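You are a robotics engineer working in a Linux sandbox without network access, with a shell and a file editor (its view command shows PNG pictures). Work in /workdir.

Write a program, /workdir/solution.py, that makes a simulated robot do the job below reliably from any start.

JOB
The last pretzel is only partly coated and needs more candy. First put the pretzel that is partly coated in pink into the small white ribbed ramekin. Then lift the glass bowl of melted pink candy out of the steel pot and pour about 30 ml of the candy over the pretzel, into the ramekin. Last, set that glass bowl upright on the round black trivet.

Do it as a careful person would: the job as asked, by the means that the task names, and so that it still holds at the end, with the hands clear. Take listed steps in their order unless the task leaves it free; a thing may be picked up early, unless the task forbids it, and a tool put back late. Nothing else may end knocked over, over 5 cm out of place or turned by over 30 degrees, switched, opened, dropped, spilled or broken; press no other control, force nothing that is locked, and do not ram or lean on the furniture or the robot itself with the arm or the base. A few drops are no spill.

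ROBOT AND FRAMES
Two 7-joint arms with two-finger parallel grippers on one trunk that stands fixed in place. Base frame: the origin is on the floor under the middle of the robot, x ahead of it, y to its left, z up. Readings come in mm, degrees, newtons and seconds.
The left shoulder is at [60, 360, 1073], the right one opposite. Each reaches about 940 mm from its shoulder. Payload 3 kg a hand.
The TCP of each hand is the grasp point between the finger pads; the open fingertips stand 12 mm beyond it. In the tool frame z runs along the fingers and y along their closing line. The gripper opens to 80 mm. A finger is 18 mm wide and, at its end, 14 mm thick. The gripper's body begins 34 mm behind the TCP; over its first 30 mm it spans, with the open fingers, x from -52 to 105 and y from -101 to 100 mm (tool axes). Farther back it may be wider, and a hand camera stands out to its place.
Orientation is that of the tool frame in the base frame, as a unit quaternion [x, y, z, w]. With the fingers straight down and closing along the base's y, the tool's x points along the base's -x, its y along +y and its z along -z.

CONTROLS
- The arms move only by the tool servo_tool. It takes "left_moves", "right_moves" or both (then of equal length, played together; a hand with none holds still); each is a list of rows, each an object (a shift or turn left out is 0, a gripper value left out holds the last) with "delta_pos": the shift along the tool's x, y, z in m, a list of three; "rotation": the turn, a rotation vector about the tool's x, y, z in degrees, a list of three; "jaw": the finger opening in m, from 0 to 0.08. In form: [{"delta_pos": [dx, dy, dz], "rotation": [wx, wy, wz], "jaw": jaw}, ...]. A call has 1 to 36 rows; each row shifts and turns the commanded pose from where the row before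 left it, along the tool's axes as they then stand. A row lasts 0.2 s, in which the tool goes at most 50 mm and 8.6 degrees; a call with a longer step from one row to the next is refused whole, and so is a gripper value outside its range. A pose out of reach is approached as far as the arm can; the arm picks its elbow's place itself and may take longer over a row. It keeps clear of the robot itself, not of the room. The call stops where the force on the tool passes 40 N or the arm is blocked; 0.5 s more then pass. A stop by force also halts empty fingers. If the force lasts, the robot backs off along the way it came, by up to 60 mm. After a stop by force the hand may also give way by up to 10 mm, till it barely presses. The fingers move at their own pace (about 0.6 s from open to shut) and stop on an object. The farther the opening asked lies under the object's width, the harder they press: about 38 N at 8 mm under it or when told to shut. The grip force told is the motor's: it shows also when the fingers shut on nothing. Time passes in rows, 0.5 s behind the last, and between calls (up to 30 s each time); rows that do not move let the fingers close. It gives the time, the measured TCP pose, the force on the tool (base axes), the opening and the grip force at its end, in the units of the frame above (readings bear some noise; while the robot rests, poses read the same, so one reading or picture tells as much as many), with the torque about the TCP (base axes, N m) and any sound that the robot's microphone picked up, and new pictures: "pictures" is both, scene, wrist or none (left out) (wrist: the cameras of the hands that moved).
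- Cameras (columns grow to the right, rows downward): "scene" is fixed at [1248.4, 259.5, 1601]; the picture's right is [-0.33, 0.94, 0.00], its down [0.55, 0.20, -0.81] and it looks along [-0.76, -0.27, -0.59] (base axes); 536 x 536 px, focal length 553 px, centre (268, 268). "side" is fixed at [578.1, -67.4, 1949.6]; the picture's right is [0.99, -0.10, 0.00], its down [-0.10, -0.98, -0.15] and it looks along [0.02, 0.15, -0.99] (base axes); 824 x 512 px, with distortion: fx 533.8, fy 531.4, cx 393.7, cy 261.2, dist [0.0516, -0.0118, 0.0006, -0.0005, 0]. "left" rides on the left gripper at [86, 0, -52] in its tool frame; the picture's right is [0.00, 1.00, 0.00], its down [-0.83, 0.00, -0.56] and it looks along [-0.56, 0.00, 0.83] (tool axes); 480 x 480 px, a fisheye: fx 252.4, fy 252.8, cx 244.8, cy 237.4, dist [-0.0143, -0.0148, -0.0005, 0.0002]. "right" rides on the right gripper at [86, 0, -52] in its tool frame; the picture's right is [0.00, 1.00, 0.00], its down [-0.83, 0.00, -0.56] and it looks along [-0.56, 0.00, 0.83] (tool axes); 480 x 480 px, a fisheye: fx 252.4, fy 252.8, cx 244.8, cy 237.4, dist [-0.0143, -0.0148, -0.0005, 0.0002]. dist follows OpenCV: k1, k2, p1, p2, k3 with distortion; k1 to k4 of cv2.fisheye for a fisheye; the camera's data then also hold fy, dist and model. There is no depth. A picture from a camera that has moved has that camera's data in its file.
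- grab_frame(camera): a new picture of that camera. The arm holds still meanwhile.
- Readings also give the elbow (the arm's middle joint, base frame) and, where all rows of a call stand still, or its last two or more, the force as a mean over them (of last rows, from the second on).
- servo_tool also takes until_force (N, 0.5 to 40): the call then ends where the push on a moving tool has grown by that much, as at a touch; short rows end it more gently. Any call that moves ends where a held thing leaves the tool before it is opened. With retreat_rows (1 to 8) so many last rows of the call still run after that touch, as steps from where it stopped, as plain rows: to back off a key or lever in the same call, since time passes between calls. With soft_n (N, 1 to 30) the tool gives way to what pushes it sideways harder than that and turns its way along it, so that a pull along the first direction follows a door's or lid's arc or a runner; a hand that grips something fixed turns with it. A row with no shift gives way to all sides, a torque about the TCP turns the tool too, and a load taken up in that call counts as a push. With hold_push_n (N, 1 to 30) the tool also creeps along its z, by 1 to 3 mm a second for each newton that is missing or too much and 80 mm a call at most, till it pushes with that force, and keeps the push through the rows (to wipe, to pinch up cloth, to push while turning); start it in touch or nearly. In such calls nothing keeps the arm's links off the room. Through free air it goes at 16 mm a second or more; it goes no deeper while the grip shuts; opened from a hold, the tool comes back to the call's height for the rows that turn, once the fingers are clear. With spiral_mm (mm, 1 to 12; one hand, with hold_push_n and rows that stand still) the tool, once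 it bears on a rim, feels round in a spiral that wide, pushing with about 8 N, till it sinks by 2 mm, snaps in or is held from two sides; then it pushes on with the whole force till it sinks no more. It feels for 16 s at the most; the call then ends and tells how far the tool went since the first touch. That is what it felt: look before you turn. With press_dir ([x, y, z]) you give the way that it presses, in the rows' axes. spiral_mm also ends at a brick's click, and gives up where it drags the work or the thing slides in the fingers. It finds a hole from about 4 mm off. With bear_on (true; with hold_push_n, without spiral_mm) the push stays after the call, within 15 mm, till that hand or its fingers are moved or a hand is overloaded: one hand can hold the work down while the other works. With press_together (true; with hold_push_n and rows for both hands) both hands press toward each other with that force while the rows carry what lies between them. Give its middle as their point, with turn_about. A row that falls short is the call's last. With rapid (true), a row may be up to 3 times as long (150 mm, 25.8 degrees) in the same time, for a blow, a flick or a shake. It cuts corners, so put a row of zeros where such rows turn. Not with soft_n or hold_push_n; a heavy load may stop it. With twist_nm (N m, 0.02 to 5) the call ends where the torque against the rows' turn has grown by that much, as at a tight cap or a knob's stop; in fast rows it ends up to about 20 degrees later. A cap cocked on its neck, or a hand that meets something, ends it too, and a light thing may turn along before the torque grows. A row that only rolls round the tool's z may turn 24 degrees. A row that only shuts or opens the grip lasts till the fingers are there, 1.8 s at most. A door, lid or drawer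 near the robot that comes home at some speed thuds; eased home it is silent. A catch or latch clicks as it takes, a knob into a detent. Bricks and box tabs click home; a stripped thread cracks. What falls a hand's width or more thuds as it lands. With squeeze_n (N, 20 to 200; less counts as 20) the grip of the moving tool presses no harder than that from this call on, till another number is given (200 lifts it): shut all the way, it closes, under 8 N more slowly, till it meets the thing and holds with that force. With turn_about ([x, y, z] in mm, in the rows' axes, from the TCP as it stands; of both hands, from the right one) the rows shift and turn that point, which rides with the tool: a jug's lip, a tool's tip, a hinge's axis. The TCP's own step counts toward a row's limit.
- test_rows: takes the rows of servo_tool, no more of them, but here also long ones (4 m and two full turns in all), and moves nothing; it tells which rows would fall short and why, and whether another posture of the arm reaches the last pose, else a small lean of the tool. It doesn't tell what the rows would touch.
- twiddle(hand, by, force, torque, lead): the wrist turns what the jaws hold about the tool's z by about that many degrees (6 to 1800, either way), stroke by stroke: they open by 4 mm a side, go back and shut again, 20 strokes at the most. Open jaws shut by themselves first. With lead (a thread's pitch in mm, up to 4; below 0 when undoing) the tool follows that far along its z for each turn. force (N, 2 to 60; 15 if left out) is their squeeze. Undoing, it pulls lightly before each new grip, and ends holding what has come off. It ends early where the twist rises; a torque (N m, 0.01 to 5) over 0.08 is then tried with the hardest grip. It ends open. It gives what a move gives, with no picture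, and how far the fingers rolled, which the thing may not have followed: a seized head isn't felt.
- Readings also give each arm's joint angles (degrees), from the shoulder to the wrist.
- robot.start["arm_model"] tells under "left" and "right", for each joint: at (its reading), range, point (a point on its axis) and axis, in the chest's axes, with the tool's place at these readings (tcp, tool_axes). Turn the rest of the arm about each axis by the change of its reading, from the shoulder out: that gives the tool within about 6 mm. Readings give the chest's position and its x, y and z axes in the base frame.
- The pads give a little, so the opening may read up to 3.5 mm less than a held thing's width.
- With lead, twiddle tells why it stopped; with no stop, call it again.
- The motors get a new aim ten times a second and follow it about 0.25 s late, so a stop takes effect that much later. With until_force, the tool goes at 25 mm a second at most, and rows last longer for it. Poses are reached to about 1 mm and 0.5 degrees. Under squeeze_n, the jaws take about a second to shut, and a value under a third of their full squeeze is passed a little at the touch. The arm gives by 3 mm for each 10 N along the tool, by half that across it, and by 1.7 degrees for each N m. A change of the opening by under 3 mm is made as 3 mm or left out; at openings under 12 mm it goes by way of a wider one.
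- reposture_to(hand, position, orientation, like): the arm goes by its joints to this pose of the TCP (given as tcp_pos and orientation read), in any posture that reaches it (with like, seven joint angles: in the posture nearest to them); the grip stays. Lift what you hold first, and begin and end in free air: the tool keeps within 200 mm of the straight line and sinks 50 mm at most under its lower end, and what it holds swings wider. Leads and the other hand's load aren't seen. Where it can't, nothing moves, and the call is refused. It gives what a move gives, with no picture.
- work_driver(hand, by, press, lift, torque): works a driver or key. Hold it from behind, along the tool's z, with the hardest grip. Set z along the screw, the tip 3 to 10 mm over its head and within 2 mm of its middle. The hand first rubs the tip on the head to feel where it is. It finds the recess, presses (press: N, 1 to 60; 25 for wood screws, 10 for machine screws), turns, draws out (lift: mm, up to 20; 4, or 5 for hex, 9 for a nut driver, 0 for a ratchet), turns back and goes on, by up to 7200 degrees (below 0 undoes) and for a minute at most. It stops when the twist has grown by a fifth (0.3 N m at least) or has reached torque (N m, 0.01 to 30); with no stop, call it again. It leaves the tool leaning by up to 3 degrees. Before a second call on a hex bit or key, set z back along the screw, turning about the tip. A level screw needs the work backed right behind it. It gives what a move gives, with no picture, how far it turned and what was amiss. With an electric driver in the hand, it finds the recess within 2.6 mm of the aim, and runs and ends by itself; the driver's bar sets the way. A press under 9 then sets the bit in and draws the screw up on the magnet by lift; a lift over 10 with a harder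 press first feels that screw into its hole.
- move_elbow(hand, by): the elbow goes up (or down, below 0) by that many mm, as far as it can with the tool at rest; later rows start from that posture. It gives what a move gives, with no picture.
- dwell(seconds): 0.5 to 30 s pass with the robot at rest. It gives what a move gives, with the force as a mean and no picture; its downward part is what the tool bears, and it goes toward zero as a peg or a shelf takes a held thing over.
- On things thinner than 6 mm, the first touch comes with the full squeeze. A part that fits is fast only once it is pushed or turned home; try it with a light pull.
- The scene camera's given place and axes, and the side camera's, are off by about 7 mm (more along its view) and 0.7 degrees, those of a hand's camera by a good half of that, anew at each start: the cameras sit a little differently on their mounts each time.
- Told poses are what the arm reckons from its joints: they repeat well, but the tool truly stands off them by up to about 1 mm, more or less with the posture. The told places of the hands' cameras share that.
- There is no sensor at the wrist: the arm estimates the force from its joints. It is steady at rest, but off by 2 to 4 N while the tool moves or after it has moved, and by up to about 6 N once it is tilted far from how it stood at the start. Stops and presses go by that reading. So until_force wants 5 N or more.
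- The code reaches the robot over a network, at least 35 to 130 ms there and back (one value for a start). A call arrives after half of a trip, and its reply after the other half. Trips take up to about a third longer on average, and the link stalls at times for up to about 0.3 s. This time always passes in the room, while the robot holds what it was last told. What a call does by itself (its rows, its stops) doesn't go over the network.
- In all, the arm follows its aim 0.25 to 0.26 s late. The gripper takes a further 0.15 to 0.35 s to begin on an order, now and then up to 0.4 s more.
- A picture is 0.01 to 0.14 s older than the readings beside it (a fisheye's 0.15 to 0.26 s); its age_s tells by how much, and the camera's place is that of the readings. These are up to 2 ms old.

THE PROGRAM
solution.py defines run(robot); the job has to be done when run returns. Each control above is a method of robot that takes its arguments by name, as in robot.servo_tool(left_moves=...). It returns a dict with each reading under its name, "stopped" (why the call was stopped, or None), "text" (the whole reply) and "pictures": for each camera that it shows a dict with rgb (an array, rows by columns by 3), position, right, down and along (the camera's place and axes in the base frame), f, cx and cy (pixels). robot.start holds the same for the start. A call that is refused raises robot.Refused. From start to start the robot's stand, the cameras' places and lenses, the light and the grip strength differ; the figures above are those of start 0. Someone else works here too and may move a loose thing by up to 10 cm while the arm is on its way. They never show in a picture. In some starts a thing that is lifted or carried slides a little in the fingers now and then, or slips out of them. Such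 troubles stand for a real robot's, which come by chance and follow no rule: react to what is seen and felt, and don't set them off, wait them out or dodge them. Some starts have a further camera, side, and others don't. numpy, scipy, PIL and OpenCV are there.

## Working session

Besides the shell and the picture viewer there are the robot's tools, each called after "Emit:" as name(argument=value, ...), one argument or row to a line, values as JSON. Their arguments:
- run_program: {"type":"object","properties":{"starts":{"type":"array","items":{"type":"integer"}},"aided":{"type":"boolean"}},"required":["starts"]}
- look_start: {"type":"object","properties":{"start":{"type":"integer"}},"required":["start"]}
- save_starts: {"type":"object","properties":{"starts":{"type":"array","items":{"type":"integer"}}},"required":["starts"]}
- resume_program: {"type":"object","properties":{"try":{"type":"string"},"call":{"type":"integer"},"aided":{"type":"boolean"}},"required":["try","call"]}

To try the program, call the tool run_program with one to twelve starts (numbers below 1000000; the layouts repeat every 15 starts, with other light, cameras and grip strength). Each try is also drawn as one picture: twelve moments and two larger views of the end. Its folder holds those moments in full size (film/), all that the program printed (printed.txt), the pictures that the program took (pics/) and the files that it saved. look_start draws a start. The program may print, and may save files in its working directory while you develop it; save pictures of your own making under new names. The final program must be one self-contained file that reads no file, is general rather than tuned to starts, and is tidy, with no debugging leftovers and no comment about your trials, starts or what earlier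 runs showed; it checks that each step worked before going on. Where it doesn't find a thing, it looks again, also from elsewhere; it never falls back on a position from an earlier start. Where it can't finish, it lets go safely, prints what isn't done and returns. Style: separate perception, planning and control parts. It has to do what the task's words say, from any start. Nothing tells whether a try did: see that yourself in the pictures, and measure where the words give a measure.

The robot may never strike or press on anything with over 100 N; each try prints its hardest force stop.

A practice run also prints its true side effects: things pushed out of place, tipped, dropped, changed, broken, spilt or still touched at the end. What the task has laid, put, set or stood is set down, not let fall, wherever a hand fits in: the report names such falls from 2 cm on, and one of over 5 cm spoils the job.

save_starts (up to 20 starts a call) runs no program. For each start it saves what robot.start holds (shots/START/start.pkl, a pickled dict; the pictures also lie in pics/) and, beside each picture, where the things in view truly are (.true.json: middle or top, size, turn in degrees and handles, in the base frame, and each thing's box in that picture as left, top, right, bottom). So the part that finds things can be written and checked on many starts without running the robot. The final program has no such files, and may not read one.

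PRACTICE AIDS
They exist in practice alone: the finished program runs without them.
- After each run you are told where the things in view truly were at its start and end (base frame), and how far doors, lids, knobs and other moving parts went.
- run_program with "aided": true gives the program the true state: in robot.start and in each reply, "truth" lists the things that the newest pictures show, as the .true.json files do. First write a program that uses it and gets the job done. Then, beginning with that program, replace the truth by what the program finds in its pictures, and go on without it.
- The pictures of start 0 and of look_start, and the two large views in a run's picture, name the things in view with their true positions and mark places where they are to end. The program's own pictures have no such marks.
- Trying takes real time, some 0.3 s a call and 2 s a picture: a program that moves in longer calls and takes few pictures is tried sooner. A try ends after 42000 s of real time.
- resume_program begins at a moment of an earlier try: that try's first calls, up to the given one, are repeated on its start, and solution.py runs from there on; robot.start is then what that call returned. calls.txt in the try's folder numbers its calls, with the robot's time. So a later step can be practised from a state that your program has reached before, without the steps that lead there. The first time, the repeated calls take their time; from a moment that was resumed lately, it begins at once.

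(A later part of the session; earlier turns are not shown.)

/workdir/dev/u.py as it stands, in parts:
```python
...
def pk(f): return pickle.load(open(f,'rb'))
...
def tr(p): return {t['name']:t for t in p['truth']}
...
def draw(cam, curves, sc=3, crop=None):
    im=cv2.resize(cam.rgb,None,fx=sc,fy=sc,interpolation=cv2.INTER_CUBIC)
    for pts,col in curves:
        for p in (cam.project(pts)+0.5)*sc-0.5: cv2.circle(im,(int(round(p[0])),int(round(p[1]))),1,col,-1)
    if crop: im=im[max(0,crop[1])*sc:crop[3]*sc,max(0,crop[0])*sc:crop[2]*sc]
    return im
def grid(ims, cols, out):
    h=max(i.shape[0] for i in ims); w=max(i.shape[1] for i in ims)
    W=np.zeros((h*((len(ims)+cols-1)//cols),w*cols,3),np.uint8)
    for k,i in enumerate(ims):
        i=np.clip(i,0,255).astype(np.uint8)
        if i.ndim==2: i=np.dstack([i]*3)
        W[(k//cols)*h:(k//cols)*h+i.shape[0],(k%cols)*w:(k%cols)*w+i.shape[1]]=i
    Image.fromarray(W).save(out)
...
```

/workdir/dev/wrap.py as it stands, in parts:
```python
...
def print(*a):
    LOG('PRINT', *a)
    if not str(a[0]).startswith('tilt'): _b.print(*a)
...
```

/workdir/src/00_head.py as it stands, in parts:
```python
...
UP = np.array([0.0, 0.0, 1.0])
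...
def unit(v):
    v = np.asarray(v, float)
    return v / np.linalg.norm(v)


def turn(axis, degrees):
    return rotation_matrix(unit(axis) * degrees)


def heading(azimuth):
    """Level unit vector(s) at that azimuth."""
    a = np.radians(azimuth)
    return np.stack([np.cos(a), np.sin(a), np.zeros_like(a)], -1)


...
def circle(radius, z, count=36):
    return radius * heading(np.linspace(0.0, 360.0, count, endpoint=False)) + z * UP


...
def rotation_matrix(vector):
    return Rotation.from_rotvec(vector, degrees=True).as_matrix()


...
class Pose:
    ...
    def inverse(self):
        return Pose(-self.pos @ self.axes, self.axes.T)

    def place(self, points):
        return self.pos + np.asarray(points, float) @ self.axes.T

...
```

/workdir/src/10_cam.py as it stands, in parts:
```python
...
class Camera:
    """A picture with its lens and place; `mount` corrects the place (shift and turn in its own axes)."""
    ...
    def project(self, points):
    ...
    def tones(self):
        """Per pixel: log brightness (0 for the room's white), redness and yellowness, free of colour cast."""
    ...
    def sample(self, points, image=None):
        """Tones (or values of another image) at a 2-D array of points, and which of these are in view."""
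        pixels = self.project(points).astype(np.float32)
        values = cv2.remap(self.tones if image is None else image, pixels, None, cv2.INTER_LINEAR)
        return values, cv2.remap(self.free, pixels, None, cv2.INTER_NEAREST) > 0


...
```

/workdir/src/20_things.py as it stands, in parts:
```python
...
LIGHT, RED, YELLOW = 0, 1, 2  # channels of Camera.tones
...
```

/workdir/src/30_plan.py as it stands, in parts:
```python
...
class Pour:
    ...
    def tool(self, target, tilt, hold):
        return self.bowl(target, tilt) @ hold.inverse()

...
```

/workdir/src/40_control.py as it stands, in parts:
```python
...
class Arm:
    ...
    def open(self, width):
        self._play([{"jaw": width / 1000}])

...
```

```bash
cd /workdir; sed -n '/grip_bowl/,$p' runs/013_start21/log.txt | sed 's/pink [^t]*t[0-9]* //; s/ramek[^t]*t[0-9]* //; s/trive.*//; s/, /,/g' | cut -c1-190
```

```text
37 grip_bowl/open l 1 t79.5 [619.8,250.2,1210.4] yaw -175.3 [0.2,25.5] F [0.2,0.7,0.7] gap 80.0 0.0 spare 203 
38 locate/move l 4 t80.9 [632.7,276.9,1159.6] yaw -179.8 [0.0,24.2] F [-0.1,0.4,1.1] gap 80.0 0.0 spare 221 
39 locate/look l 2 t81.9 [632.8,277.2,1159.7] yaw -179.8 [0.0,24.2] F [0.1,0.6,1.0] gap 80.0 0.1 spare 221 
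39 locate/look PIC left glass [690.0,277.0,1038.0] y-90.0 t0 
40 grip_bowl/glance PIC left glass [690.0,277.0,1038.0] y-90.0 t0 
41 grip_bowl/move l 8 t84.5 [713.4,340.6,1128.8] yaw -200.0 [-0.0,0.2] F [-0.4,0.2,-0.3] gap 80.0 0.0 spare 77 
42 grip_bowl/open l 1 t85.9 [713.5,340.6,1128.1] yaw -200.0 [-0.1,0.1] F [-0.9,0.3,-0.6] gap 17.7 0.0 spare 77 
43 grip_bowl/look l 2 t86.9 [713.5,340.6,1128.1] yaw -200.0 [-0.1,0.1] F [-0.8,0.3,-0.6] gap 17.7 0.0 spare 77 
43 grip_bowl/look PIC left glass [690.0,277.0,1038.0] y-90.0 t0 
44 grip_bowl/move l 5 t88.6 [713.1,340.7,1097.5] yaw -200.0 [-0.0,0.1] F [-0.6,0.3,1.7] gap 17.7 0.0 spare 90 
45 grip_bowl/feel_toward l 20 t91.1 [713.2,340.8,1084.5] yaw -200.0 [-0.1,0.1] F [1.0,0.3,0.5] gap 17.7 0.0 spare 94 stopped in row 10 (left hand): the force on the tool changed by as much a
PRINT Trying the bowl again: the fingers did not get down over the rim.
46 leave_bowl_in_pot/open l 1 t92.0 [713.3,340.7,1085.1] yaw -200.0 [-0.1,0.1] F [0.9,0.5,0.4] gap 17.7 0.2 spare 94 
47 rise_to/move l 5 t93.6 [713.7,340.8,1128.0] yaw -200.0 [-0.1,0.1] F [-0.2,0.6,0.3] gap 17.7 0.0 spare 77 
48 grip_bowl/open l 1 t95.2 [713.2,340.8,1127.7] yaw -200.0 [-0.2,-0.4] F [0.1,0.2,0.1] gap 80.0 0.1 spare 76 
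49 rise_to/move l 2 t96.2 [713.2,340.7,1129.1] yaw -200.0 [-0.2,-0.4] F [0.4,0.1,0.1] gap 80.0 0.0 spare 75 
50 locate/move l 8 t98.4 [633.0,277.6,1159.7] yaw -180.0 [0.3,24.5] F [-0.3,1.1,-0.3] gap 80.0 0.0 spare 222 
51 locate/look l 2 t99.4 [633.0,277.5,1159.7] yaw -180.1 [0.3,24.4] F [-0.5,1.1,-0.4] gap 80.0 0.0 spare 222 
51 locate/look PIC left glass [690.0,277.0,1039.0] y-90.0 t0 
52 grip_bowl/glance PIC left glass [690.0,277.0,1039.0] y-90.0 t0 
53 grip_bowl/move l 8 t102.0 [712.2,340.6,1128.0] yaw -199.7 [0.1,0.0] F [0.5,1.1,0.9] gap 80.0 0.0 spare 78 
54 grip_bowl/open l 1 t103.4 [712.3,340.7,1127.9] yaw -200.0 [0.0,0.0] F [0.5,0.3,0.0] gap 18.0 0.1 spare 78 
55 grip_bowl/look l 2 t104.4 [712.3,340.7,1127.9] yaw -200.0 [0.0,0.0] F [0.4,0.3,0.0] gap 18.0 0.1 spare 78 
55 grip_bowl/look PIC left glass [690.0,277.0,1039.0] y-90.0 t0 
56 grip_bowl/move l 5 t106.1 [714.2,340.4,1098.4] yaw -200.0 [-0.0,0.1] F [-0.6,0.3,0.6] gap 18.0 0.0 spare 88 
57 grip_bowl/feel_toward l 20 t110.7 [712.9,340.9,1053.9] yaw -200.0 [0.0,0.0] F [-0.2,-0.9,2.4] gap 18.0 0.0 spare 104 
58 grip_bowl/move l 2 t111.7 [712.9,341.4,1053.8] yaw -199.9 [0.0,0.0] F [0.4,0.1,1.0] gap 18.0 0.1 spare 104 
59 grip_bowl/shut l 1 t112.9 [713.0,341.4,1054.3] yaw -199.6 [1.1,0.1] F [1.7,-0.1,1.3] gap 6.4 38.4 spare 103 
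60 lift_bowl/move l 6 t114.8 [713.2,340.3,1065.4] yaw -199.9 [5.0,-0.0] F [-0.4,0.9,-7.3] gap 5.5 37.4 spare 94 
61 check_hold/look l 2 t115.8 [712.8,341.3,1065.4] yaw -199.8 [5.4,-0.2] F [-1.2,0.4,-9.1] gap 5.5 38.1 spare 93 
61 check_hold/look PIC left glass [689.0,278.0,1051.0] y-91.0 t0 
62 lift_bowl/move l 9 t118.2 [713.1,340.9,1142.4] yaw -199.5 [6.4,-0.1] F [0.6,0.8,-7.4] gap 5.5 38.3 spare 63 
63 check_hold/look l 2 t119.2 [713.1,340.8,1142.3] yaw -199.5 [6.4,-0.1] F [0.5,0.6,-7.4] gap 5.5 37.3 spare 63 
63 check_hold/look PIC left glass [690.0,277.0,1129.0] y-91.0 t1 
64 _dry/open r 1 t121.4 [601.0,-210.2,1090.0] yaw 179.9 [-0.1,24.2] F [-0.4,0.2,-0.1] gap 0.0 29.7 spare 266 
65 _dry/move r 36 t126.5 [669.3,-187.0,1075.0] yaw 40.8 [0.3,40.3] F [-0.6,-1.1,0.7] gap 0.0 29.6 spare -19 
66 _dry/move r 5 t127.3 [667.8,-186.8,1074.0] yaw 39.8 [0.2,40.4] F [0.2,-1.7,-0.1] gap 0.0 29.7 spare -19 
67 _dry/move r 21 t128.3 [665.7,-186.0,1072.8] yaw 38.0 [0.1,40.8] F [0.5,-1.7,-0.1] gap 0.0 29.1 spare -20 
68 _dry/look r 2 t129.3 [666.1,-186.5,1072.9] yaw 38.0 [0.0,40.7] F [0.5,-1.9,-0.2] gap 0.0 29.9 spare -19 
68 _dry/look PIC right glass [690.0,277.0,1128.0] y-91.0 t2 
69 _dry/move l 18 t134.5 [736.4,44.3,1142.8] yaw -123.2 [6.6,0.1] F [0.0,0.5,-7.2] gap 5.5 38.1 spare 11 
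70 _dry/move l 7 t135.3 [736.9,44.6,1139.2] yaw -123.0 [6.6,0.4] F [-1.0,-0.3,-6.8] gap 5.5 37.5 spare 13 
71 _dry/move l 7 t136.1 [736.8,44.6,1139.6] yaw -123.2 [6.6,0.5] F [-0.5,-0.1,-6.8] gap 5.5 37.9 spare 13 
PRINT Stopped,because the left arm does not reach [ 741.   50. 1042.]. Not done: pouring the candy; setting the bowl on the 
JOB 916.875245715436 [-1.7494003   4.18241467 -9.44568144  0.25317891 -0.03345481  0.12901394] [ 2.56847586 -1.16294248  2.23007534  0.03690949  0.09752516 -0.02119261] 22.290726314683752 [ 
```

View /workdir/runs/013_start21/film.png

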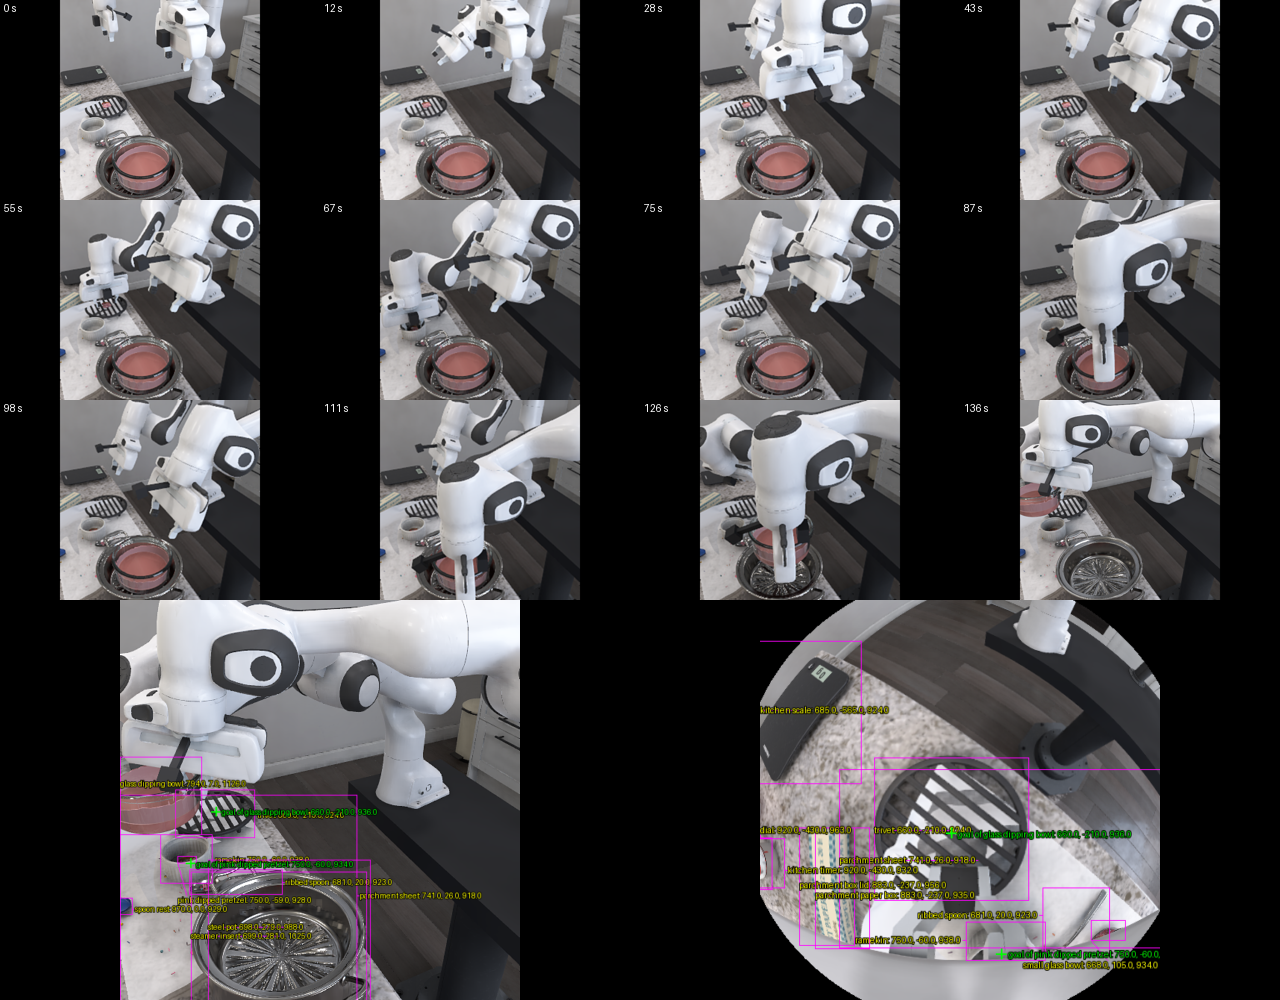

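```bash
cd /workdir; cat > dev/lg.sh <<'E'
#!/bin/bash
# usage: lg.sh run_dir from_pattern [to_pattern]
sed -n "/$2/,/${3:-ZZZZ}/p" runs/$1/log.txt | grep -v "look [lr] 2" | sed 's/, /,/g; s/\.0\b//g; s/stopped in row/STOP/; s/ hand): the force.*//' | cut -c1-${W:-170}
E
dev/lg.sh 013_start22 pick_pretzel | grep -v "/open\|_dry/move r" | sed 's/trive.*//' | cut -c1-150
```

```text
18 pick_pretzel/move r 17 t46.5 [558.8,-206.7,999.2] yaw 86.4 [0.5,-0.1] F [-1.8,-1.5,0.1] gap 58.1 0 spare 245 
19 pick_pretzel/look PIC right pink  [560,-209,937] y-90 t0 ramek [650,-60,938] y-90 t0 glass [590,277,1038] y-90 t0 
20 pick_pretzel/move r 5 t49.1 [558.9,-206.4,959.9] yaw 90.3 [-0.1,0.2] F [0.1,0.3,0.4] gap 58.1 0.1 spare 256 
21 pick_pretzel/look PIC right pink  [560,-209,937] y-90 t0 ramek [650,-60,938] y-90 t0 glass [590,277,1038] y-90 t0 
22 pick_pretzel/feel_toward r 17 t53.4 [559.5,-207.4,945.2] yaw 90.3 [0.1,-0.2] F [0,-0.8,1] gap 58.1 0.1 spare 259 STOP 14 (right
23 pick_pretzel/move r 2 t54.4 [558.2,-207.9,948.8] yaw 89.9 [-0.1,0.2] F [-1.4,0.1,1.3] gap 58.1 0.2 spare 259 
24 pick_pretzel/shut r 1 t55.9 [558,-207.5,948.5] yaw 90 [-0,0.2] F [-1.8,-0.7,0.6] gap 29.8 19.5 spare 259 
25 rise_to/move r 6 t57.7 [558.2,-207.5,1014] yaw 90 [-0.1,0.1] F [0,-0.1,-0.4] gap 29.5 19.1 spare 243 
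26 lower_pretzel/move r 8 t59.8 [649.8,-58.3,1012.7] yaw 90 [-0,0.2] F [-1.9,0.4,-1.7] gap 29.5 18.9 spare 107 
27 lower_pretzel/look PIC right pink  [650,-58,1002] y-89 t0 ramek [650,-60,938] y-90 t0 glass [590,277,1038] y-90 t0 
28 lower_pretzel/move r 4 t62.2 [649.1,-59.3,985.8] yaw 90.3 [-0.1,-0.2] F [0.4,-0.9,-0.7] gap 29.5 19.8 spare 115 
29 lower_pretzel/feel_toward r 11 t65 [649.1,-59.2,950.5] yaw 90.3 [-0.1,-0.2] F [-1.1,0,0] gap 29.5 18.8 spare 121 
31 lower_pretzel/move r 8 t68.3 [648.9,-59,1021.7] yaw 89.8 [-0,0.5] F [-1.9,1,-1.9] gap 34.6 0 spare 105 
32 rise_to/move r 2 t69.2 [649.1,-59.2,1048.1] yaw 89.8 [-0.1,0.4] F [-0.6,0,0] gap 34.6 0 spare 98 
33 locate/move r 17 t73.2 [591.8,-59,1078.3] yaw 180.2 [-0.2,24.4] F [-0.2,1.5,1.5] gap 34.6 0.2 spare 216 
34 locate/look PIC right pink  [649,-58,928] y-88 t0 ramek [650,-60,938] y-90 t0 glass [590,277,1038] y-90 t0 
35 put_pretzel_into_ramekin/glance PIC right pink  [649,-58,928] y-88 t0 ramek [650,-60,938] y-90 t0 glass [590,277,1038] y-90 t0 
36 lift_bowl/move r 6 t76.1 [502.6,-209.2,1090.7] yaw 180.1 [-0.2,24] F [-1.7,2.9,-0.2] gap 34.6 0.2 spare 347 
38 locate/move l 5 t78.4 [535.7,277.9,1158.5] yaw -180 [0.1,24.4] F [-0.2,-1.3,1.2] gap 79.9 0 spare 302 
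39 locate/look PIC left pink  [649,-58,928] y-88 t0 ramek [650,-60,938] y-90 t0 glass [590,277,1038] y-90 t0 
40 grip_bowl/glance PIC left pink  [649,-58,928] y-88 t0 ramek [650,-60,938] y-90 t0 glass [590,277,1038] y-90 t0 
41 grip_bowl/move l 8 t81.8 [612.8,341.2,1127.4] yaw -199.8 [-0.1,-0] F [-0.1,-1.6,0.2] gap 79.9 0.1 spare 167 
43 grip_bowl/look PIC left pink  [649,-58,928] y-88 t0 ramek [650,-60,938] y-90 t0 glass [590,277,1038] y-90 t0 
44 grip_bowl/move l 5 t85.8 [613,340.9,1097.1] yaw -199.8 [-0.2,-0.2] F [0.1,-0.8,1.1] gap 18 0 spare 180 
45 grip_bowl/feel_toward l 20 t90.3 [612.9,340.3,1054.4] yaw -200.1 [0.2,-0.1] F [-0.7,-0.9,0.7] gap 18 0.1 spare 197 
46 grip_bowl/move l 2 t91.2 [613.4,341.3,1055] yaw -200.1 [0.2,-0.1] F [-1.5,-2,0.6] gap 17.8 0.1 spare 197 
47 grip_bowl/shut l 1 t92.2 [613.5,341.3,1055.2] yaw -200 [0.6,0.3] F [0,-0.8,0.3] gap 6.5 24.8 spare 198 
48 lift_bowl/move l 6 t94 [613.2,341.2,1066.8] yaw -199.9 [5.2,0.2] F [-0.8,-0.3,-7] gap 5.8 25.3 spare 188 
49 check_hold/look PIC left pink  [649,-58,928] y-88 t0 ramek [650,-60,938] y-90 t0 glass [590,278,1050] y-90 t0 
50 lift_bowl/move l 9 t97.3 [612.8,340.9,1143.4] yaw -200.1 [6,0.5] F [-0.1,-0.3,-7.8] gap 5.8 25 spare 153 
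51 check_hold/look PIC left pink  [649,-58,928] y-88 t0 ramek [650,-60,938] y-90 t0 glass [590,278,1127] y-91 t0 
56 _dry/look PIC right pink  [649,-58,928] y-88 t0 ramek [650,-60,938] y-90 t0 glass [590,278,1126] y-91 t1 
57 _dry/move l 19 t116 [625.5,44.7,1143] yaw -117.9 [5.9,0.2] F [-0.7,-0.7,-8.1] gap 6 25.2 spare 99 
58 _dry/move l 7 t118 [630.4,50,1042.8] yaw -118.1 [6.2,15.3] F [-2,-0.4,-6] gap 6.2 25.2 spare 135 
59 check_hold/look PIC left pink  [649,-58,928] y-88 t0 ramek [650,-60,938] y-90 t0 glass [692,23,1025] y-9 t15 
60 _dry/glance PIC right pink  [649,-58,928] y-88 t0 ramek [650,-60,938] y-90 t0 glass [692,23,1025] y-9 t15 
61 <lambda>/_dry l 14 t122.4 [629.2,47.8,1050.7] yaw -119.2 [5.5,30.4] F [-0.4,0.4,-5.1] gap 6.2 24.3 spare 129 
62 check_hold/look PIC left pink  [649,-58,928] y-88 t0 ramek [650,-60,938] y-90 t0 glass [691,22,1034] y-12 t30 
63 _dry/glance PIC right pink  [649,-58,928] y-88 t0 ramek [650,-60,938] y-90 t0 glass [691,22,1034] y-12 t30 
64 <lambda>/_dry l 14 t126.7 [629.6,49.5,1038.5] yaw -118.1 [6.1,10.6] F [-0.5,-0.4,-6.6] gap 6.2 25.4 spare 136 
65 check_hold/look PIC left pink  [649,-58,928] y-88 t0 ramek [650,-60,938] y-90 t0 glass [690,21,1021] y-9 t11 
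66 rise_to/move r 5 t129.2 [649.8,-162,1062.5] yaw -89.4 [-0.5,56.1] F [-3.5,-4.3,-0.2] gap 0 20 spare 185 
67 locate/move r 36 t135.8 [566.4,-189.5,1070.7] yaw 63.4 [-0.2,37.9] F [-0.6,-0.3,-1.9] gap 0 19.8 spare 111 
68 locate/move r 4 t136.5 [566.5,-189,1070.8] yaw 63.4 [-0.2,38] F [-1.2,-0.4,-1.6] gap 0 19.6 spare 111 
69 locate/look PIC right pink  [649,-58,928] y-88 t0 ramek [650,-60,938] y-90 t0 glass [690,21,1020] y-8 t11 
70 set_bowl_on_
71 rise_to/move l 2 t145.1 [629,49,1046] yaw -118.2 [6.1,10.7] F [-1.3,-0.1,-8.1] gap 6.2 25.3 spare 134 
72 set_bowl_on_
73 check_hold/look PIC left pink  [649,-58,928] y-88 t0 ramek [650,-60,938] y-90 t0 glass [559,-207,1027] y-29 t2 
74 set_bowl_on_
75 set_bowl_on_
76 set_bowl_on_
77 set_bowl_on_
79 rise_to/move l 7 t158 [515.6,-158.2,1052.6] yaw -138.7 [6.5,0.4] F [-0.3,-1.4,-1] gap 19.7 0.1 spare 95 
80 set_bowl_on_
81 set_bowl_on_
PRINT candy seen [ 556.51899395 -218.30276775  972.44206517]
PRINT Done.
JOB 916.2563600452354 [ 2.27543516  1.48741914  2.88567043  0.01653146 -0.16988487  0.38421667] [ 2.33909935  2.49947253 -4.06699897 -0.07714744  0.26
```

```bash
cd /workdir; cat >> dev/u.py <<'E'
def cam_of(f):
    p=pk(f); return Camera(p,p['mount'],p['gap']),p
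def left_of(p): return Pose(np.array(p['left'][0],float),Rotation.from_quat(p['left'][1]).as_matrix())
E
cat > /tmp/a.py <<'E'
exec(open('/workdir/dev/u.py').read())
ims=[]
for f in ['013_start22/k_051_left','013_start22/k_062_left','013_start22/k_073_left','013_start22/k_060_right','013_start22/k_063_right','013_start21/k_063_left']:
    cam,p=cam_of(f'runs/{f}.pkl'); B=left_of(p)@Pose(*p['hold'])
    ims.append(draw(cam,[(B.place(circle(75,0,60)),(0,255,0)),(B.place(circle(66,-26,60)),(0,0,255)),(B.place(circle(64,-52,60)),(255,255,0)),(B.place(circle(52,-74,60)),(0,255,255))],1))
grid(ims,3,'v/a.png')
E
python3 /tmp/a.py; grep set_bowl runs/013_start22/log.txt | grep -v PIC | cut -c1-170
```

```text
70 set_bowl_on_trivet/move r 30 t144.1 [511.8, -387.4, 1102.1] yaw -105.2 [0.0, 85.6] F [-3.8, -4.7, 1.4] gap 0.0 20.1 spare 324 
72 set_bowl_on_trivet/move l 13 t148.2 [514.9, -156.6, 1046.4] yaw -138.7 [5.8, 0.5] F [0.3, 0.2, -8.2] gap 6.5 24.9 spare 96 
75 set_bowl_on_trivet/move l 7 t151.2 [515.2, -157.9, 999.1] yaw -138.7 [6.8, 0.1] F [0.2, -0.5, -3.9] gap 7.0 24.6 spare 110 
76 set_bowl_on_trivet/feel_toward l 22 t153.6 [515.1, -157.2, 993.3] yaw -138.7 [7.4, 0.0] F [0.6, -1.2, -2.3] gap 6.7 24.7 spare 114 stopped in row 9 (left hand): the fo
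77 set_bowl_on_trivet/look l 2 t154.5 [515.4, -157.6, 993.6] yaw -138.7 [7.0, 0.2] F [-0.3, -0.2, -1.8] gap 6.7 24.6 spare 112 
78 set_bowl_on_trivet/open l 1 t156.1 [515.5, -157.6, 993.6] yaw -138.7 [7.0, 0.2] F [-0.2, 0.1, 0.2] gap 19.7 0.0 spare 112 
80 set_bowl_on_trivet/move l 11 t160.8 [502.1, -210.0, 1088.7] yaw -180.2 [0.1, 23.9] F [0.3, 1.4, 1.6] gap 19.7 0.1 spare 85 
81 set_bowl_on_trivet/look l 2 t161.7 [502.2, -209.7, 1088.6] yaw -180.1 [0.1, 23.9] F [0.3, 1.5, 1.6] gap 19.7 0.0 spare 85 
```

View /workdir/v/a.png

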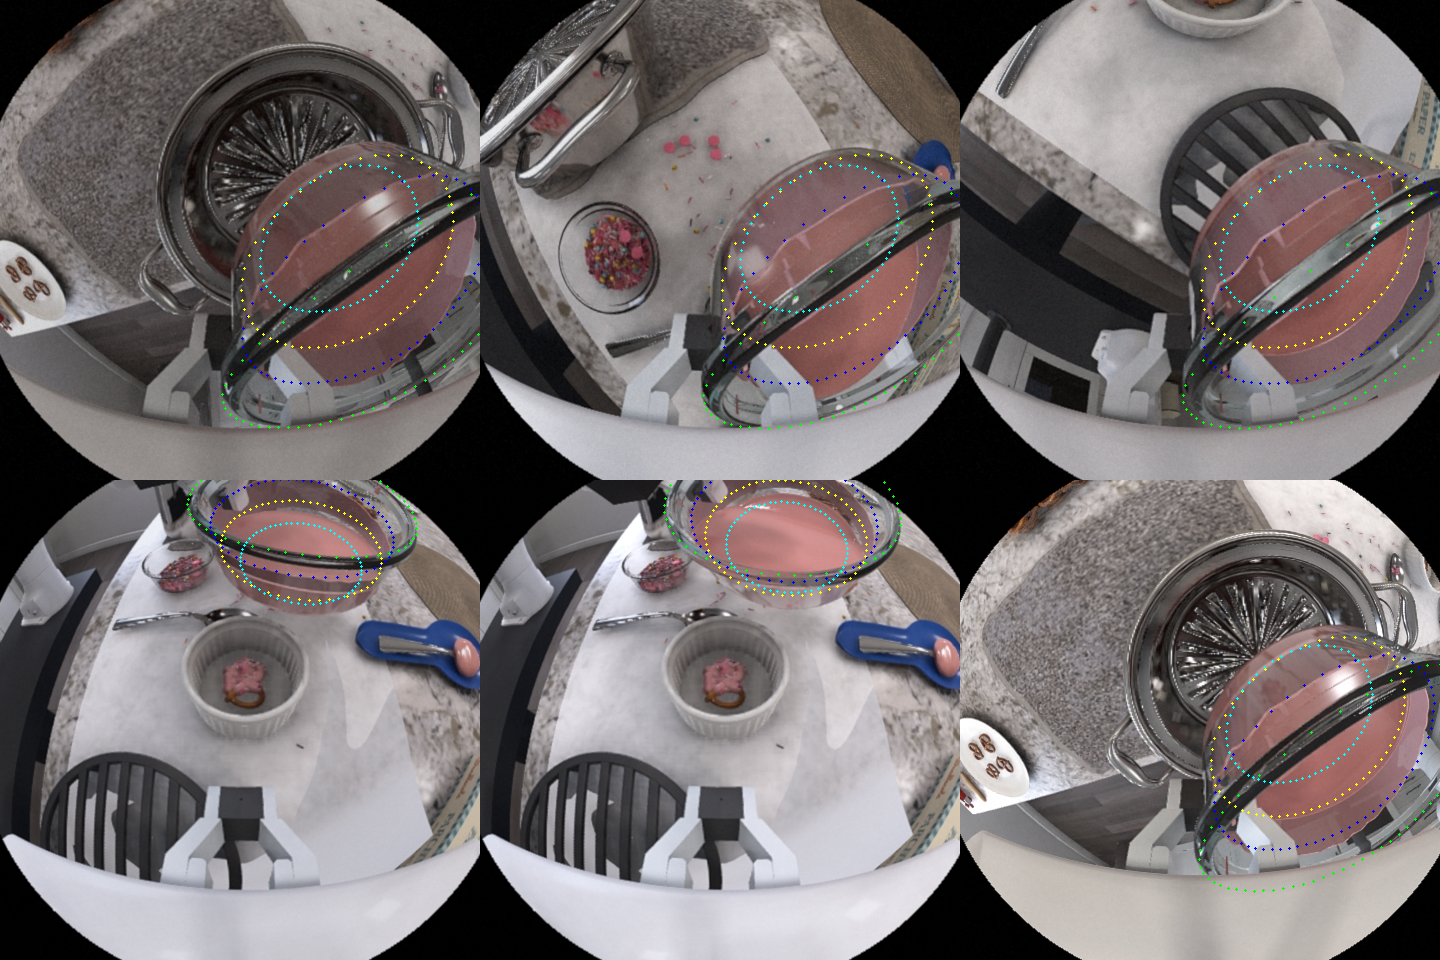

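```bash
cd /workdir; cat > src/24_held.py <<'E'
# ======================================================================================
# Perception: the bowl in the hand
# ======================================================================================

# The bowl's frame lies in the middle of its rim, with x toward the grip and z up.
PINK_PROFILE = ((66.5, -26.0), (65.0, -56.0), (61.0, -66.0))  # radius and height of the part that is smeared pink


def _outside_pink(camera):
    """Signed distance, in pixels, from the outline of what is pink in the picture."""
    pink = ((camera.tones[..., RED] > 0.11) & (camera.tones[..., LIGHT] > -1.6)).astype(np.uint8)
    pink = cv2.morphologyEx(pink, cv2.MORPH_OPEN, np.ones((7, 7), np.uint8))
    pink = cv2.morphologyEx(pink, cv2.MORPH_CLOSE, cv2.getStructuringElement(cv2.MORPH_ELLIPSE, (15, 15)))
    return cv2.distanceTransform(1 - pink, cv2.DIST_L2, 5) - cv2.distanceTransform(pink, cv2.DIST_L2, 5)


def _pink_outline(camera, bowl):
    """Points, in the bowl's frame, on the outline of its pink part; not where tilted candy may hide it."""
    eye = bowl.inverse().place(camera.pos)
    radii, heights = np.array(PINK_PROFILE).T
    levels = np.linspace(heights[-1], heights[0], 21)
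    body = np.concatenate([circle(np.interp(z, heights[::-1], radii[::-1]), z, 120) for z in levels])
    along = unit(body.mean(0) - eye)
    across = unit(np.cross(along, UP))
    sight = (body - eye) @ np.array([across, np.cross(along, across), along]).T
    outline = body[cv2.convexHull((sight[:, :2] / sight[:, 2:]).astype(np.float32), returnPoints=False)[:, 0]]
    downhill = outline[:, :2] @ bowl.axes[2, :2]
    return outline[(outline[:, 2] < heights[0] - 1) | (downhill > -12)]


def measure_hold(camera, hold):
    """The bowl's pose in the frame of the camera's tool, sought near `hold`, or None if it is not made out."""
    outside = _outside_pink(camera)

    def slipped(x):
        return Pose(x[2] * UP, rotation_matrix([x[0], x[1], 0.0])) @ hold

    def misfit(x, outline):
        pixels = camera.project((camera.tool @ slipped(x)).place(outline))
        return ndimage.map_coordinates(outside, pixels.T[::-1], order=1, mode="nearest")

    x = np.zeros(3)
    for scale in (20.0, 6.0, 2.0):
        bowl = camera.tool @ slipped(x)
        outline = _pink_outline(camera, bowl)
        outline = outline[camera.sample(bowl.place(outline)[None])[1][0]]
        if len(outline) < 25:
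            return None
        x = least_squares(lambda x: np.append(misfit(x, outline), x * [0.2, 0.2, 2.0]), x,
                          loss="cauchy", f_scale=scale, diff_step=None, x_scale=3.0).x
    global DBG; DBG = x, outline, np.mean(np.abs(misfit(x, outline)) < 4), outside
    return slipped(x) if np.mean(np.abs(misfit(x, outline)) < 4) > 0.5 else None


E
cat > /tmp/a.py <<'E'
exec(open('/workdir/dev/u.py').read())
ims=[]
for f in sorted(glob.glob('runs/013_start*/k_*_left.pkl')):
    cam,p=cam_of(f)
    if p['hold'] is None: continue
    h0=Pose(*p['hold']); t=time.time(); h=measure_hold(cam,h0); x,o,sh,out=DBG
    h=Pose(x[2]*UP,rotation_matrix([x[0],x[1],0]))@h0
    B=left_of(p)@h; B0=left_of(p)@h0; T=tr(p)['glass dipping bowl']
    print(f[13:22],p['gap'],x,'%.2f'%sh,'err',B.place([0,0,-37.5])-T['centre'],'nominal',B0.place([0,0,-37.5])-T['centre'],'tilt %.1f %.1f'%(np.degrees(np.arccos(B.axes[2,2])),np.degrees(np.arccos(B0.axes[2,2]))),T['tilt'],'%.2f'%(time.time()-t))
    im=draw(cam,[(B.place(o),(0,255,0))],1); im[np.abs(out)<1.1]=(0,0,255); ims.append(im[100:420,180:])
grid(ims[:15],5,'v/a.png')
E
python3 /tmp/a.py
```

```text
t20/k_049 5.5 [-0.92 -0.08 -0.72] 0.33 err [ 0.75  0.12 -1.69] nominal [ 0.85  0.28 -3.48] tilt 0.2 0.7 1 0.09
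t20/k_051 5.5 [-0.29 -0.94  1.33] 0.16 err [-0.16  0.69 -3.94] nominal [ 0.27  0.77 -2.95] tilt 1.1 0.2 1 0.07
t20/k_059 5.7 [-0.05 -0.57  0.03] 0.42 err [ 0.46  1.46 -2.21] nominal [ 0.54  1.67 -2.17] tilt 14.6 15.2 15 0.06
t20/k_062 5.7 [-0.96 -0.85 -0.24] 0.59 err [-0.04  1.56 -0.42] nominal [ 0.17  2.52 -1.44] tilt 29.0 29.8 30 0.07
t20/k_065 5.7 [-0.43 -0.58  0.42] 0.33 err [ 0.21  1.41 -2.07] nominal [ 0.17  1.7  -2.11] tilt 9.7 10.2 10 0.06
t20/k_072 5.7 [0. 0. 0.] 0.15 err [ 0.14  0.96 -2.97] nominal [ 0.14  0.96 -2.97] tilt 0.1 0.1 1 0.05
t20/k_076 5.7 [-1.17 -1.15  1.57] 0.22 err [ 0.17 -0.21 -2.53] nominal [ 0.16  0.44 -2.34] tilt 1.7 0.2 1 0.06
t21/k_061 5.5 [-0.51 -0.54  0.2 ] 0.26 err [ 0.44 -0.6  -0.61] nominal [ 0.68 -0.52 -1.02] tilt 1.1 1.3 0 0.05
t21/k_063 5.5 [ 0.29 -0.25  0.02] 0.29 err [ 0.25 -0.32 -1.28] nominal [ 0.32 -0.42 -0.91] tilt 0.7 0.3 1 0.06
t22/k_049 5.8 [ 0.17 -9.12  2.73] 0.57 err [-3.29  0.9  -1.74] nominal [ 0.15 -0.14  0.86] tilt 9.3 0.4 0 0.06
t22/k_051 5.8 [ 0.38 -0.48  0.67] 0.24 err [-0.55 -0.68 -0.56] nominal [-0.39 -0.77  0.56] tilt 0.6 0.2 0 0.06
t22/k_059 6.2 [ 1.47 -1.2   2.29] 0.43 err [ 0.94 -0.02 -0.99] nominal [ 0.82 -0.62  3.01] tilt 13.9 15.0 15 0.06
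t22/k_062 6.2 [ 0.23 -0.76  0.71] 0.35 err [2.23 1.43 2.21] nominal [2.12 1.24 3.19] tilt 29.1 29.8 30 0.06
t22/k_065 6.2 [ 0.38 -0.06  0.13] 0.29 err [ 1.22 -0.76  1.85] nominal [ 1.26 -0.87  2.43] tilt 10.2 10.3 11 0.05
t22/k_073 6.5 [-0. -0. -0.] 0.24 err [ 0.89 -0.5   3.39] nominal [ 0.89 -0.5   3.39] tilt 0.3 0.3 2 0.05
t22/k_077 6.7 [ 1.32 -0.41  0.48] 0.17 err [0.01 0.01 6.2 ] nominal [ 0.32 -0.1   8.24] tilt 0.7 0.9 1 0.06
```

View /workdir/v/a.png

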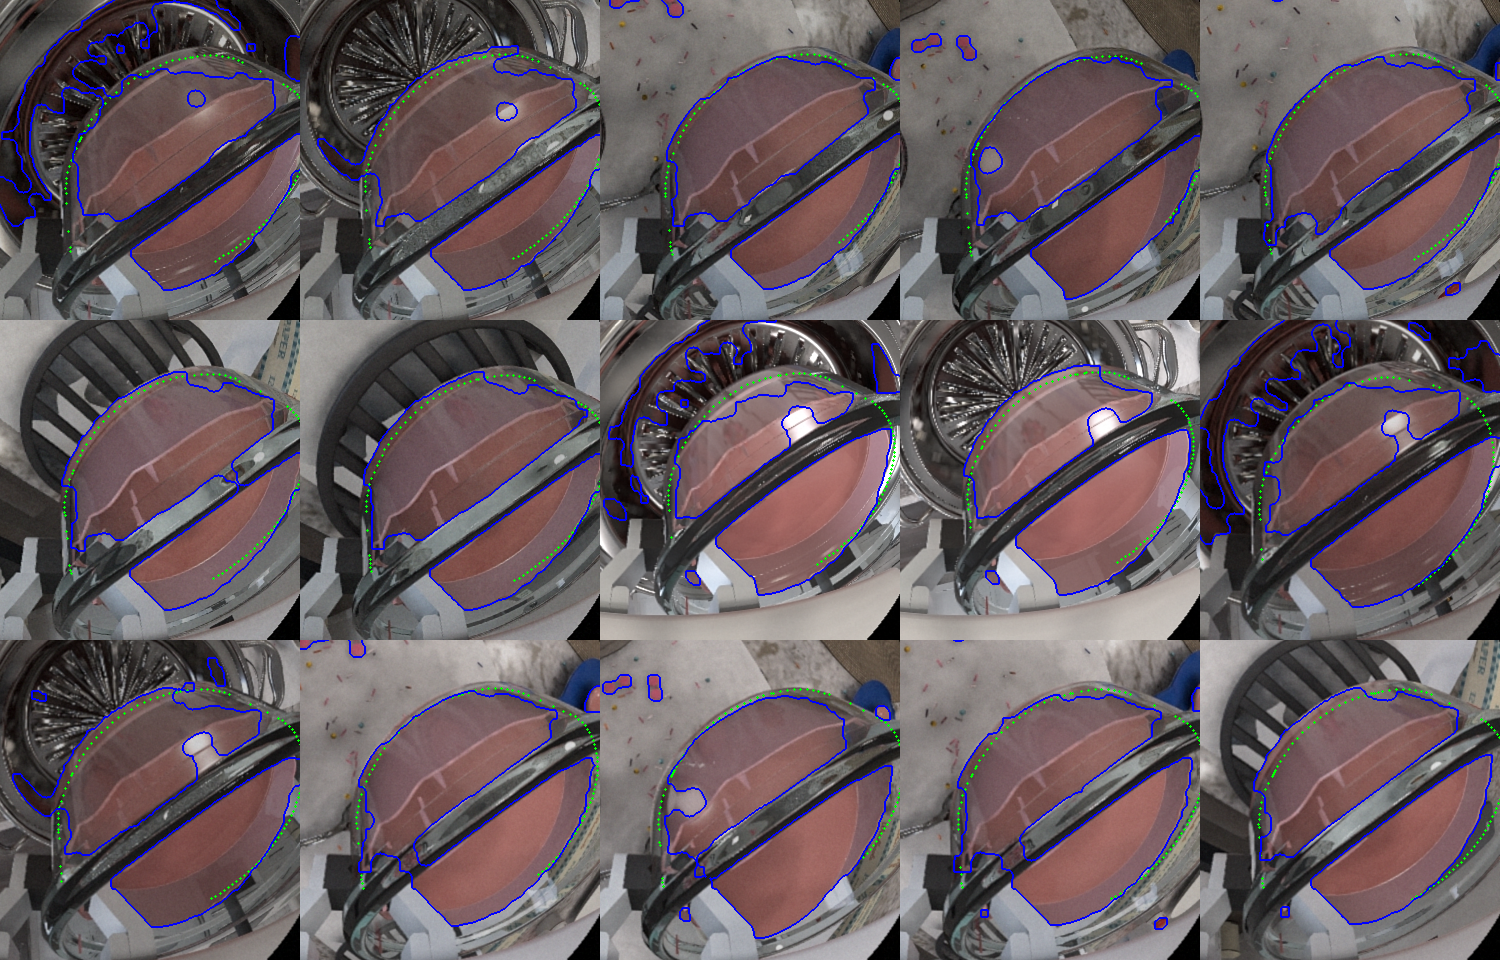

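```bash
cd /workdir; cat > src/24_held.py <<'E'
# ======================================================================================
# Perception: the bowl in the hand
# ======================================================================================

# The bowl's frame lies in the middle of its rim, with x toward the grip and z up. Its holder's camera sees these
# circles as borders of pink: radius, height, bearings from the grip, and whether the pink lies above or below.
BOWL_BORDERS = [(69.0, 0.0, (35, 100), 1),  # top of the near rim
                (73.0, -9.0, (35, 100), -1),  # underside of the near rim
                (66.5, -26.0, (150, 270), -1),  # top of the smear on the far wall
                (62.0, -66.0, (0, 130), 1)]  # foot


def slipped(hold, slip):
    """The hold after the bowl has dipped and swung about the pads (degrees) and slid along the fingers (mm)."""
    return Pose(slip[2] * UP, rotation_matrix([slip[0], slip[1], 0.0])) @ hold


def measure_slip(camera, hold):
    """The slip from `hold` that the holder's camera shows, or None if it does not make out the bowl."""
    points = np.concatenate([r * heading(-np.linspace(*span, 24)) + z * UP for r, z, span, _ in BOWL_BORDERS])
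    pinkward = np.repeat([side for *_, side in BOWL_BORDERS], 24)[:, None] * UP
    bowl = camera.tool @ hold
    tangent = camera.project(bowl.place(points @ turn(UP, 1))) - camera.project(bowl.place(points))
    normal = tangent[:, ::-1] * [1, -1] / np.linalg.norm(tangent, axis=1, keepdims=True)
    toward = camera.project(bowl.place(points + pinkward)) - camera.project(bowl.place(points))
    normal *= np.sign((normal * toward).sum(1))[:, None]
    redness = np.clip(camera.tones[..., RED], 0.03, 0.22)

    def contrasts(slips, width):
        turns = rotation_matrix(slips * [1, 1, 0])
        in_tool = np.einsum("sij,pj->spi", turns, hold.place(points)) + slips[:, None] * UP
        pixels = camera.project(camera.tool.place(in_tool))
        image = cv2.GaussianBlur(redness, (0, 0), width / 2)
        inner, outer, free = (cv2.remap(source, (pixels + way * width * normal).astype(np.float32), None, 1)
                              for source, way in ((image, 1), (image, -1), (camera.free, 0)))
        return ((inner - outer) * free).mean(1) / 0.19

    def block(*ranges):
        return np.stack(np.meshgrid(*ranges), -1).reshape(-1, 3)

    slips = block(np.arange(-6, 25.0, 2), np.arange(-20, 21.0, 2), np.arange(-6, 11.0, 2))
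    best = slips[contrasts(slips, 10).argmax()]
    for step, width in ((0.7, 6), (0.3, 4)):
        slips = best + block(*[np.arange(-4, 5) * step] * 3)
        scores = contrasts(slips, width)
        best = slips[scores.argmax()]
    global DBG; DBG = scores.max(), points, contrasts
    return best if scores.max() > 0.15 else None


E
cat > /tmp/a.py <<'E'
exec(open('/workdir/dev/u.py').read())
ims=[]
for f in sorted(glob.glob('runs/013_start*/k_*_left.pkl')):
    cam,p=cam_of(f)
    if p['hold'] is None: continue
    h0=Pose(*p['hold']); t=time.time(); x=measure_slip(cam,h0); sc,o,_=DBG
    if x is None: print(f,'none',sc); x=np.zeros(3)
    h=slipped(h0,x)
    B=left_of(p)@h; B0=left_of(p)@h0; T=tr(p)['glass dipping bowl']
    print(f[13:22],p['gap'],x,'%.2f'%sc,'err',B.place([0,0,-37.5])-T['centre'],'nominal',B0.place([0,0,-37.5])-T['centre'],'tilt %.1f %.1f'%(np.degrees(np.arccos(B.axes[2,2])),np.degrees(np.arccos(B0.axes[2,2]))),T['tilt'],'%.2f'%(time.time()-t))
    if f[19:22] in ('051','062','063','077'): im=draw(cam,[(B.place(o),(0,255,0)),(B0.place(o),(0,0,255))],1); ims.append(im[100:420,180:])
grid(ims,6,'v/a.png')
E
python3 /tmp/a.py
```

```text
t20/k_049 5.5 [17.5 22.  11.9] 0.29 err [ 14.62   2.57 -32.44] nominal [ 0.85  0.28 -3.48] tilt 28.5 0.7 1 0.15
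t20/k_051 5.5 [17.  22.7 13.7] 0.34 err [ 13.94   2.11 -33.17] nominal [ 0.27  0.77 -2.95] tilt 28.2 0.2 1 0.11
t20/k_059 5.7 [16.4 22.6 13.7] 0.32 err [  3.72  21.83 -27.49] nominal [ 0.54  1.67 -2.17] tilt 41.0 15.2 15 0.11
t20/k_062 5.7 [16.3 22.7 13.4] 0.31 err [  5.83  27.66 -20.65] nominal [ 0.17  2.52 -1.44] tilt 54.3 29.8 30 0.11
t20/k_065 5.7 [16.4 23.  14. ] 0.33 err [  2.45  20.03 -29.2 ] nominal [ 0.17  1.7  -2.11] tilt 36.9 10.2 10 0.11
t20/k_072 5.7 [16.7 22.7 13.7] 0.36 err [  5.07  13.72 -32.84] nominal [ 0.14  0.96 -2.97] tilt 28.1 0.1 1 0.11
t20/k_076 5.7 [16.7 22.7 13.7] 0.36 err [  5.14  13.14 -32.23] nominal [ 0.16  0.44 -2.34] tilt 28.0 0.2 1 0.11
t21/k_061 5.5 [  4.   -5.6 -10. ] 0.30 err [-0.76  2.33  4.36] nominal [ 0.68 -0.52 -1.02] tilt 7.9 1.3 0 0.11
t21/k_063 5.5 [0.9 4.  4. ] 0.31 err [ 1.71 -1.14 -5.9 ] nominal [ 0.32 -0.42 -0.91] tilt 4.0 0.3 1 0.11
t22/k_049 5.8 [ 2.7 -3.4 -5.4] 0.26 err [-0.73  1.64  3.1 ] nominal [ 0.15 -0.14  0.86] tilt 4.7 0.4 0 0.11
t22/k_051 5.8 [2.3 3.  2. ] 0.26 err [ 0.99 -0.77 -4.12] nominal [-0.39 -0.77  0.56] tilt 4.0 0.2 0 0.11
t22/k_059 6.2 [ 3.7 -2.  -4. ] 0.31 err [-0.91 -0.56  2.43] nominal [ 0.82 -0.62  3.01] tilt 13.5 15.0 15 0.11
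t22/k_062 6.2 [  5.6  -4.3 -10. ] 0.28 err [-2.03 -0.46  5.21] nominal [2.12 1.24 3.19] tilt 26.1 29.8 30 0.11
t22/k_065 6.2 [ 3.  -0.7 -2. ] 0.27 err [ 0.27 -0.36  0.85] nominal [ 1.26 -0.87  2.43] tilt 10.0 10.3 11 0.11
t22/k_073 6.5 [3.6 1.6 0.6] 0.24 err [ 0.73  0.78 -1.44] nominal [ 0.89 -0.5   3.39] tilt 4.3 0.3 2 0.11
t22/k_077 6.7 [3.4 2.3 7.3] 0.30 err [ 1.03  0.63 -3.02] nominal [ 0.32 -0.1   8.24] tilt 3.3 0.9 1 0.11
```

View /workdir/v/a.png

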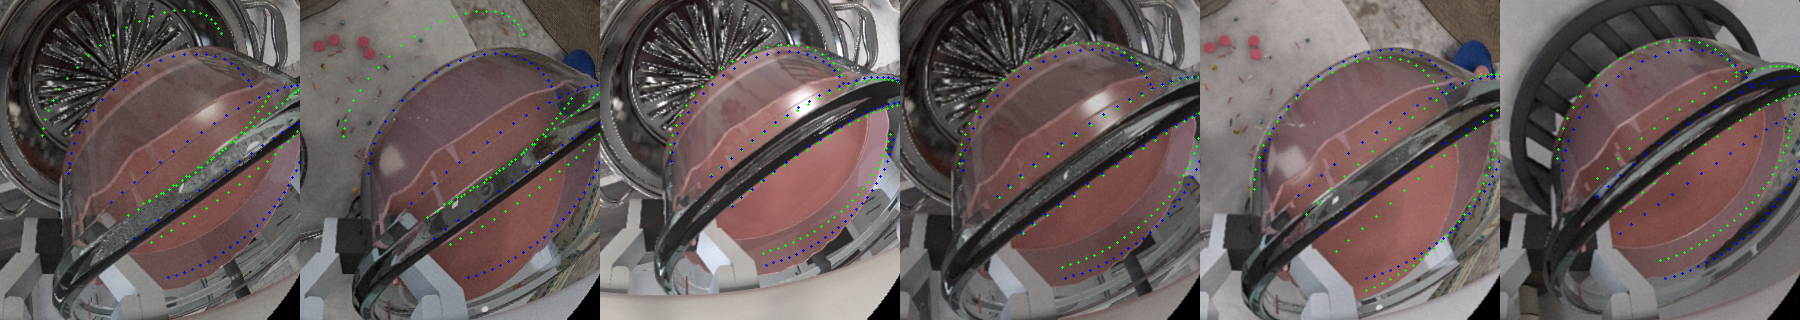

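```bash
cd /workdir; cat > /tmp/a.py <<'E'
exec(open('/workdir/dev/u.py').read())
F=['20/k_051','20/k_059','20/k_065','20/k_072','21/k_063','22/k_051']
dz={'20':-2.5,'21':-0.9,'22':0.5}
ims=[]
for name,span,side,R,Z in [('rimtop',(35,100),1,np.arange(64,80,.25),np.arange(-10,5,.25)),('rimunder',(35,100),-1,np.arange(64,80,.25),np.arange(-14,1,.25)),('far',(160,260),-1,np.arange(60,76,.25),np.arange(-34,-19,.25)),('foot',(10,120),1,np.arange(54,70,.25),np.arange(-76,-61,.25))]:
  tot=0; row=[]
  for f in F:
    cam,p=cam_of(f'runs/013_start{f}_left.pkl'); bowl=cam.tool@slipped(Pose(*p['hold']),[0,0,dz[f[:2]]])
    red=cv2.GaussianBlur(np.clip(cam.tones[...,RED],0.03,0.22),(0,0),2)
    w=heading(-np.linspace(*span,24)); P=(R[None,:,None,None]*w+Z[:,None,None,None]*UP).reshape(-1,24,3)
    px=cam.project(bowl.place(P)); tg=cam.project(bowl.place(P@turn(UP,1)))-px; n=tg[...,::-1]*[1,-1]/np.linalg.norm(tg,axis=-1,keepdims=True)
    n*=np.sign((n*(cam.project(bowl.place(P+side*UP))-px)).sum(-1))[...,None]
    s=(cv2.remap(red,(px+4*n).astype(np.float32),None,1)-cv2.remap(red,(px-4*n).astype(np.float32),None,1))*cv2.remap(cam.free,px.astype(np.float32),None,0)
    s=s.mean(1).reshape(len(Z),len(R))/0.19; tot=tot+s
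    i,j=np.unravel_index(s.argmax(),s.shape); row.append('(%.1f %.1f %.2f)'%(R[j],Z[i],s.max()))
    ims.append(cv2.resize(s[::-1]*300+60,None,fx=2,fy=2))
  i,j=np.unravel_index(tot.argmax(),tot.shape); print(name,R[j],Z[i],'%.2f'%(tot.max()/len(F)),*row)
grid(ims,6,'v/a.png')
E
python3 /tmp/a.py
```

```text
rimtop 64.5 -2.5 0.48 (64.0 -2.5 0.49) (64.2 -2.5 0.51) (64.2 -2.5 0.51) (64.2 -2.5 0.52) (64.0 -4.8 0.73) (64.0 -2.8 0.59)
rimunder 64.0 -10.75 0.34 (66.0 -9.5 0.43) (64.2 -10.5 0.42) (64.0 -10.8 0.41) (66.0 -9.2 0.44) (72.2 -6.8 0.35) (64.0 -11.0 0.30)
far 60.0 -22.0 0.43 (60.0 -21.0 0.45) (60.0 -23.5 0.44) (60.0 -21.5 0.43) (60.0 -22.5 0.48) (60.0 -21.8 0.40) (60.0 -24.0 0.40)
foot 61.0 -74.25 0.44 (67.2 -61.2 0.49) (59.5 -76.0 0.46) (60.8 -72.8 0.52) (60.0 -76.0 0.51) (67.5 -61.2 0.53) (65.8 -64.2 0.47)
```

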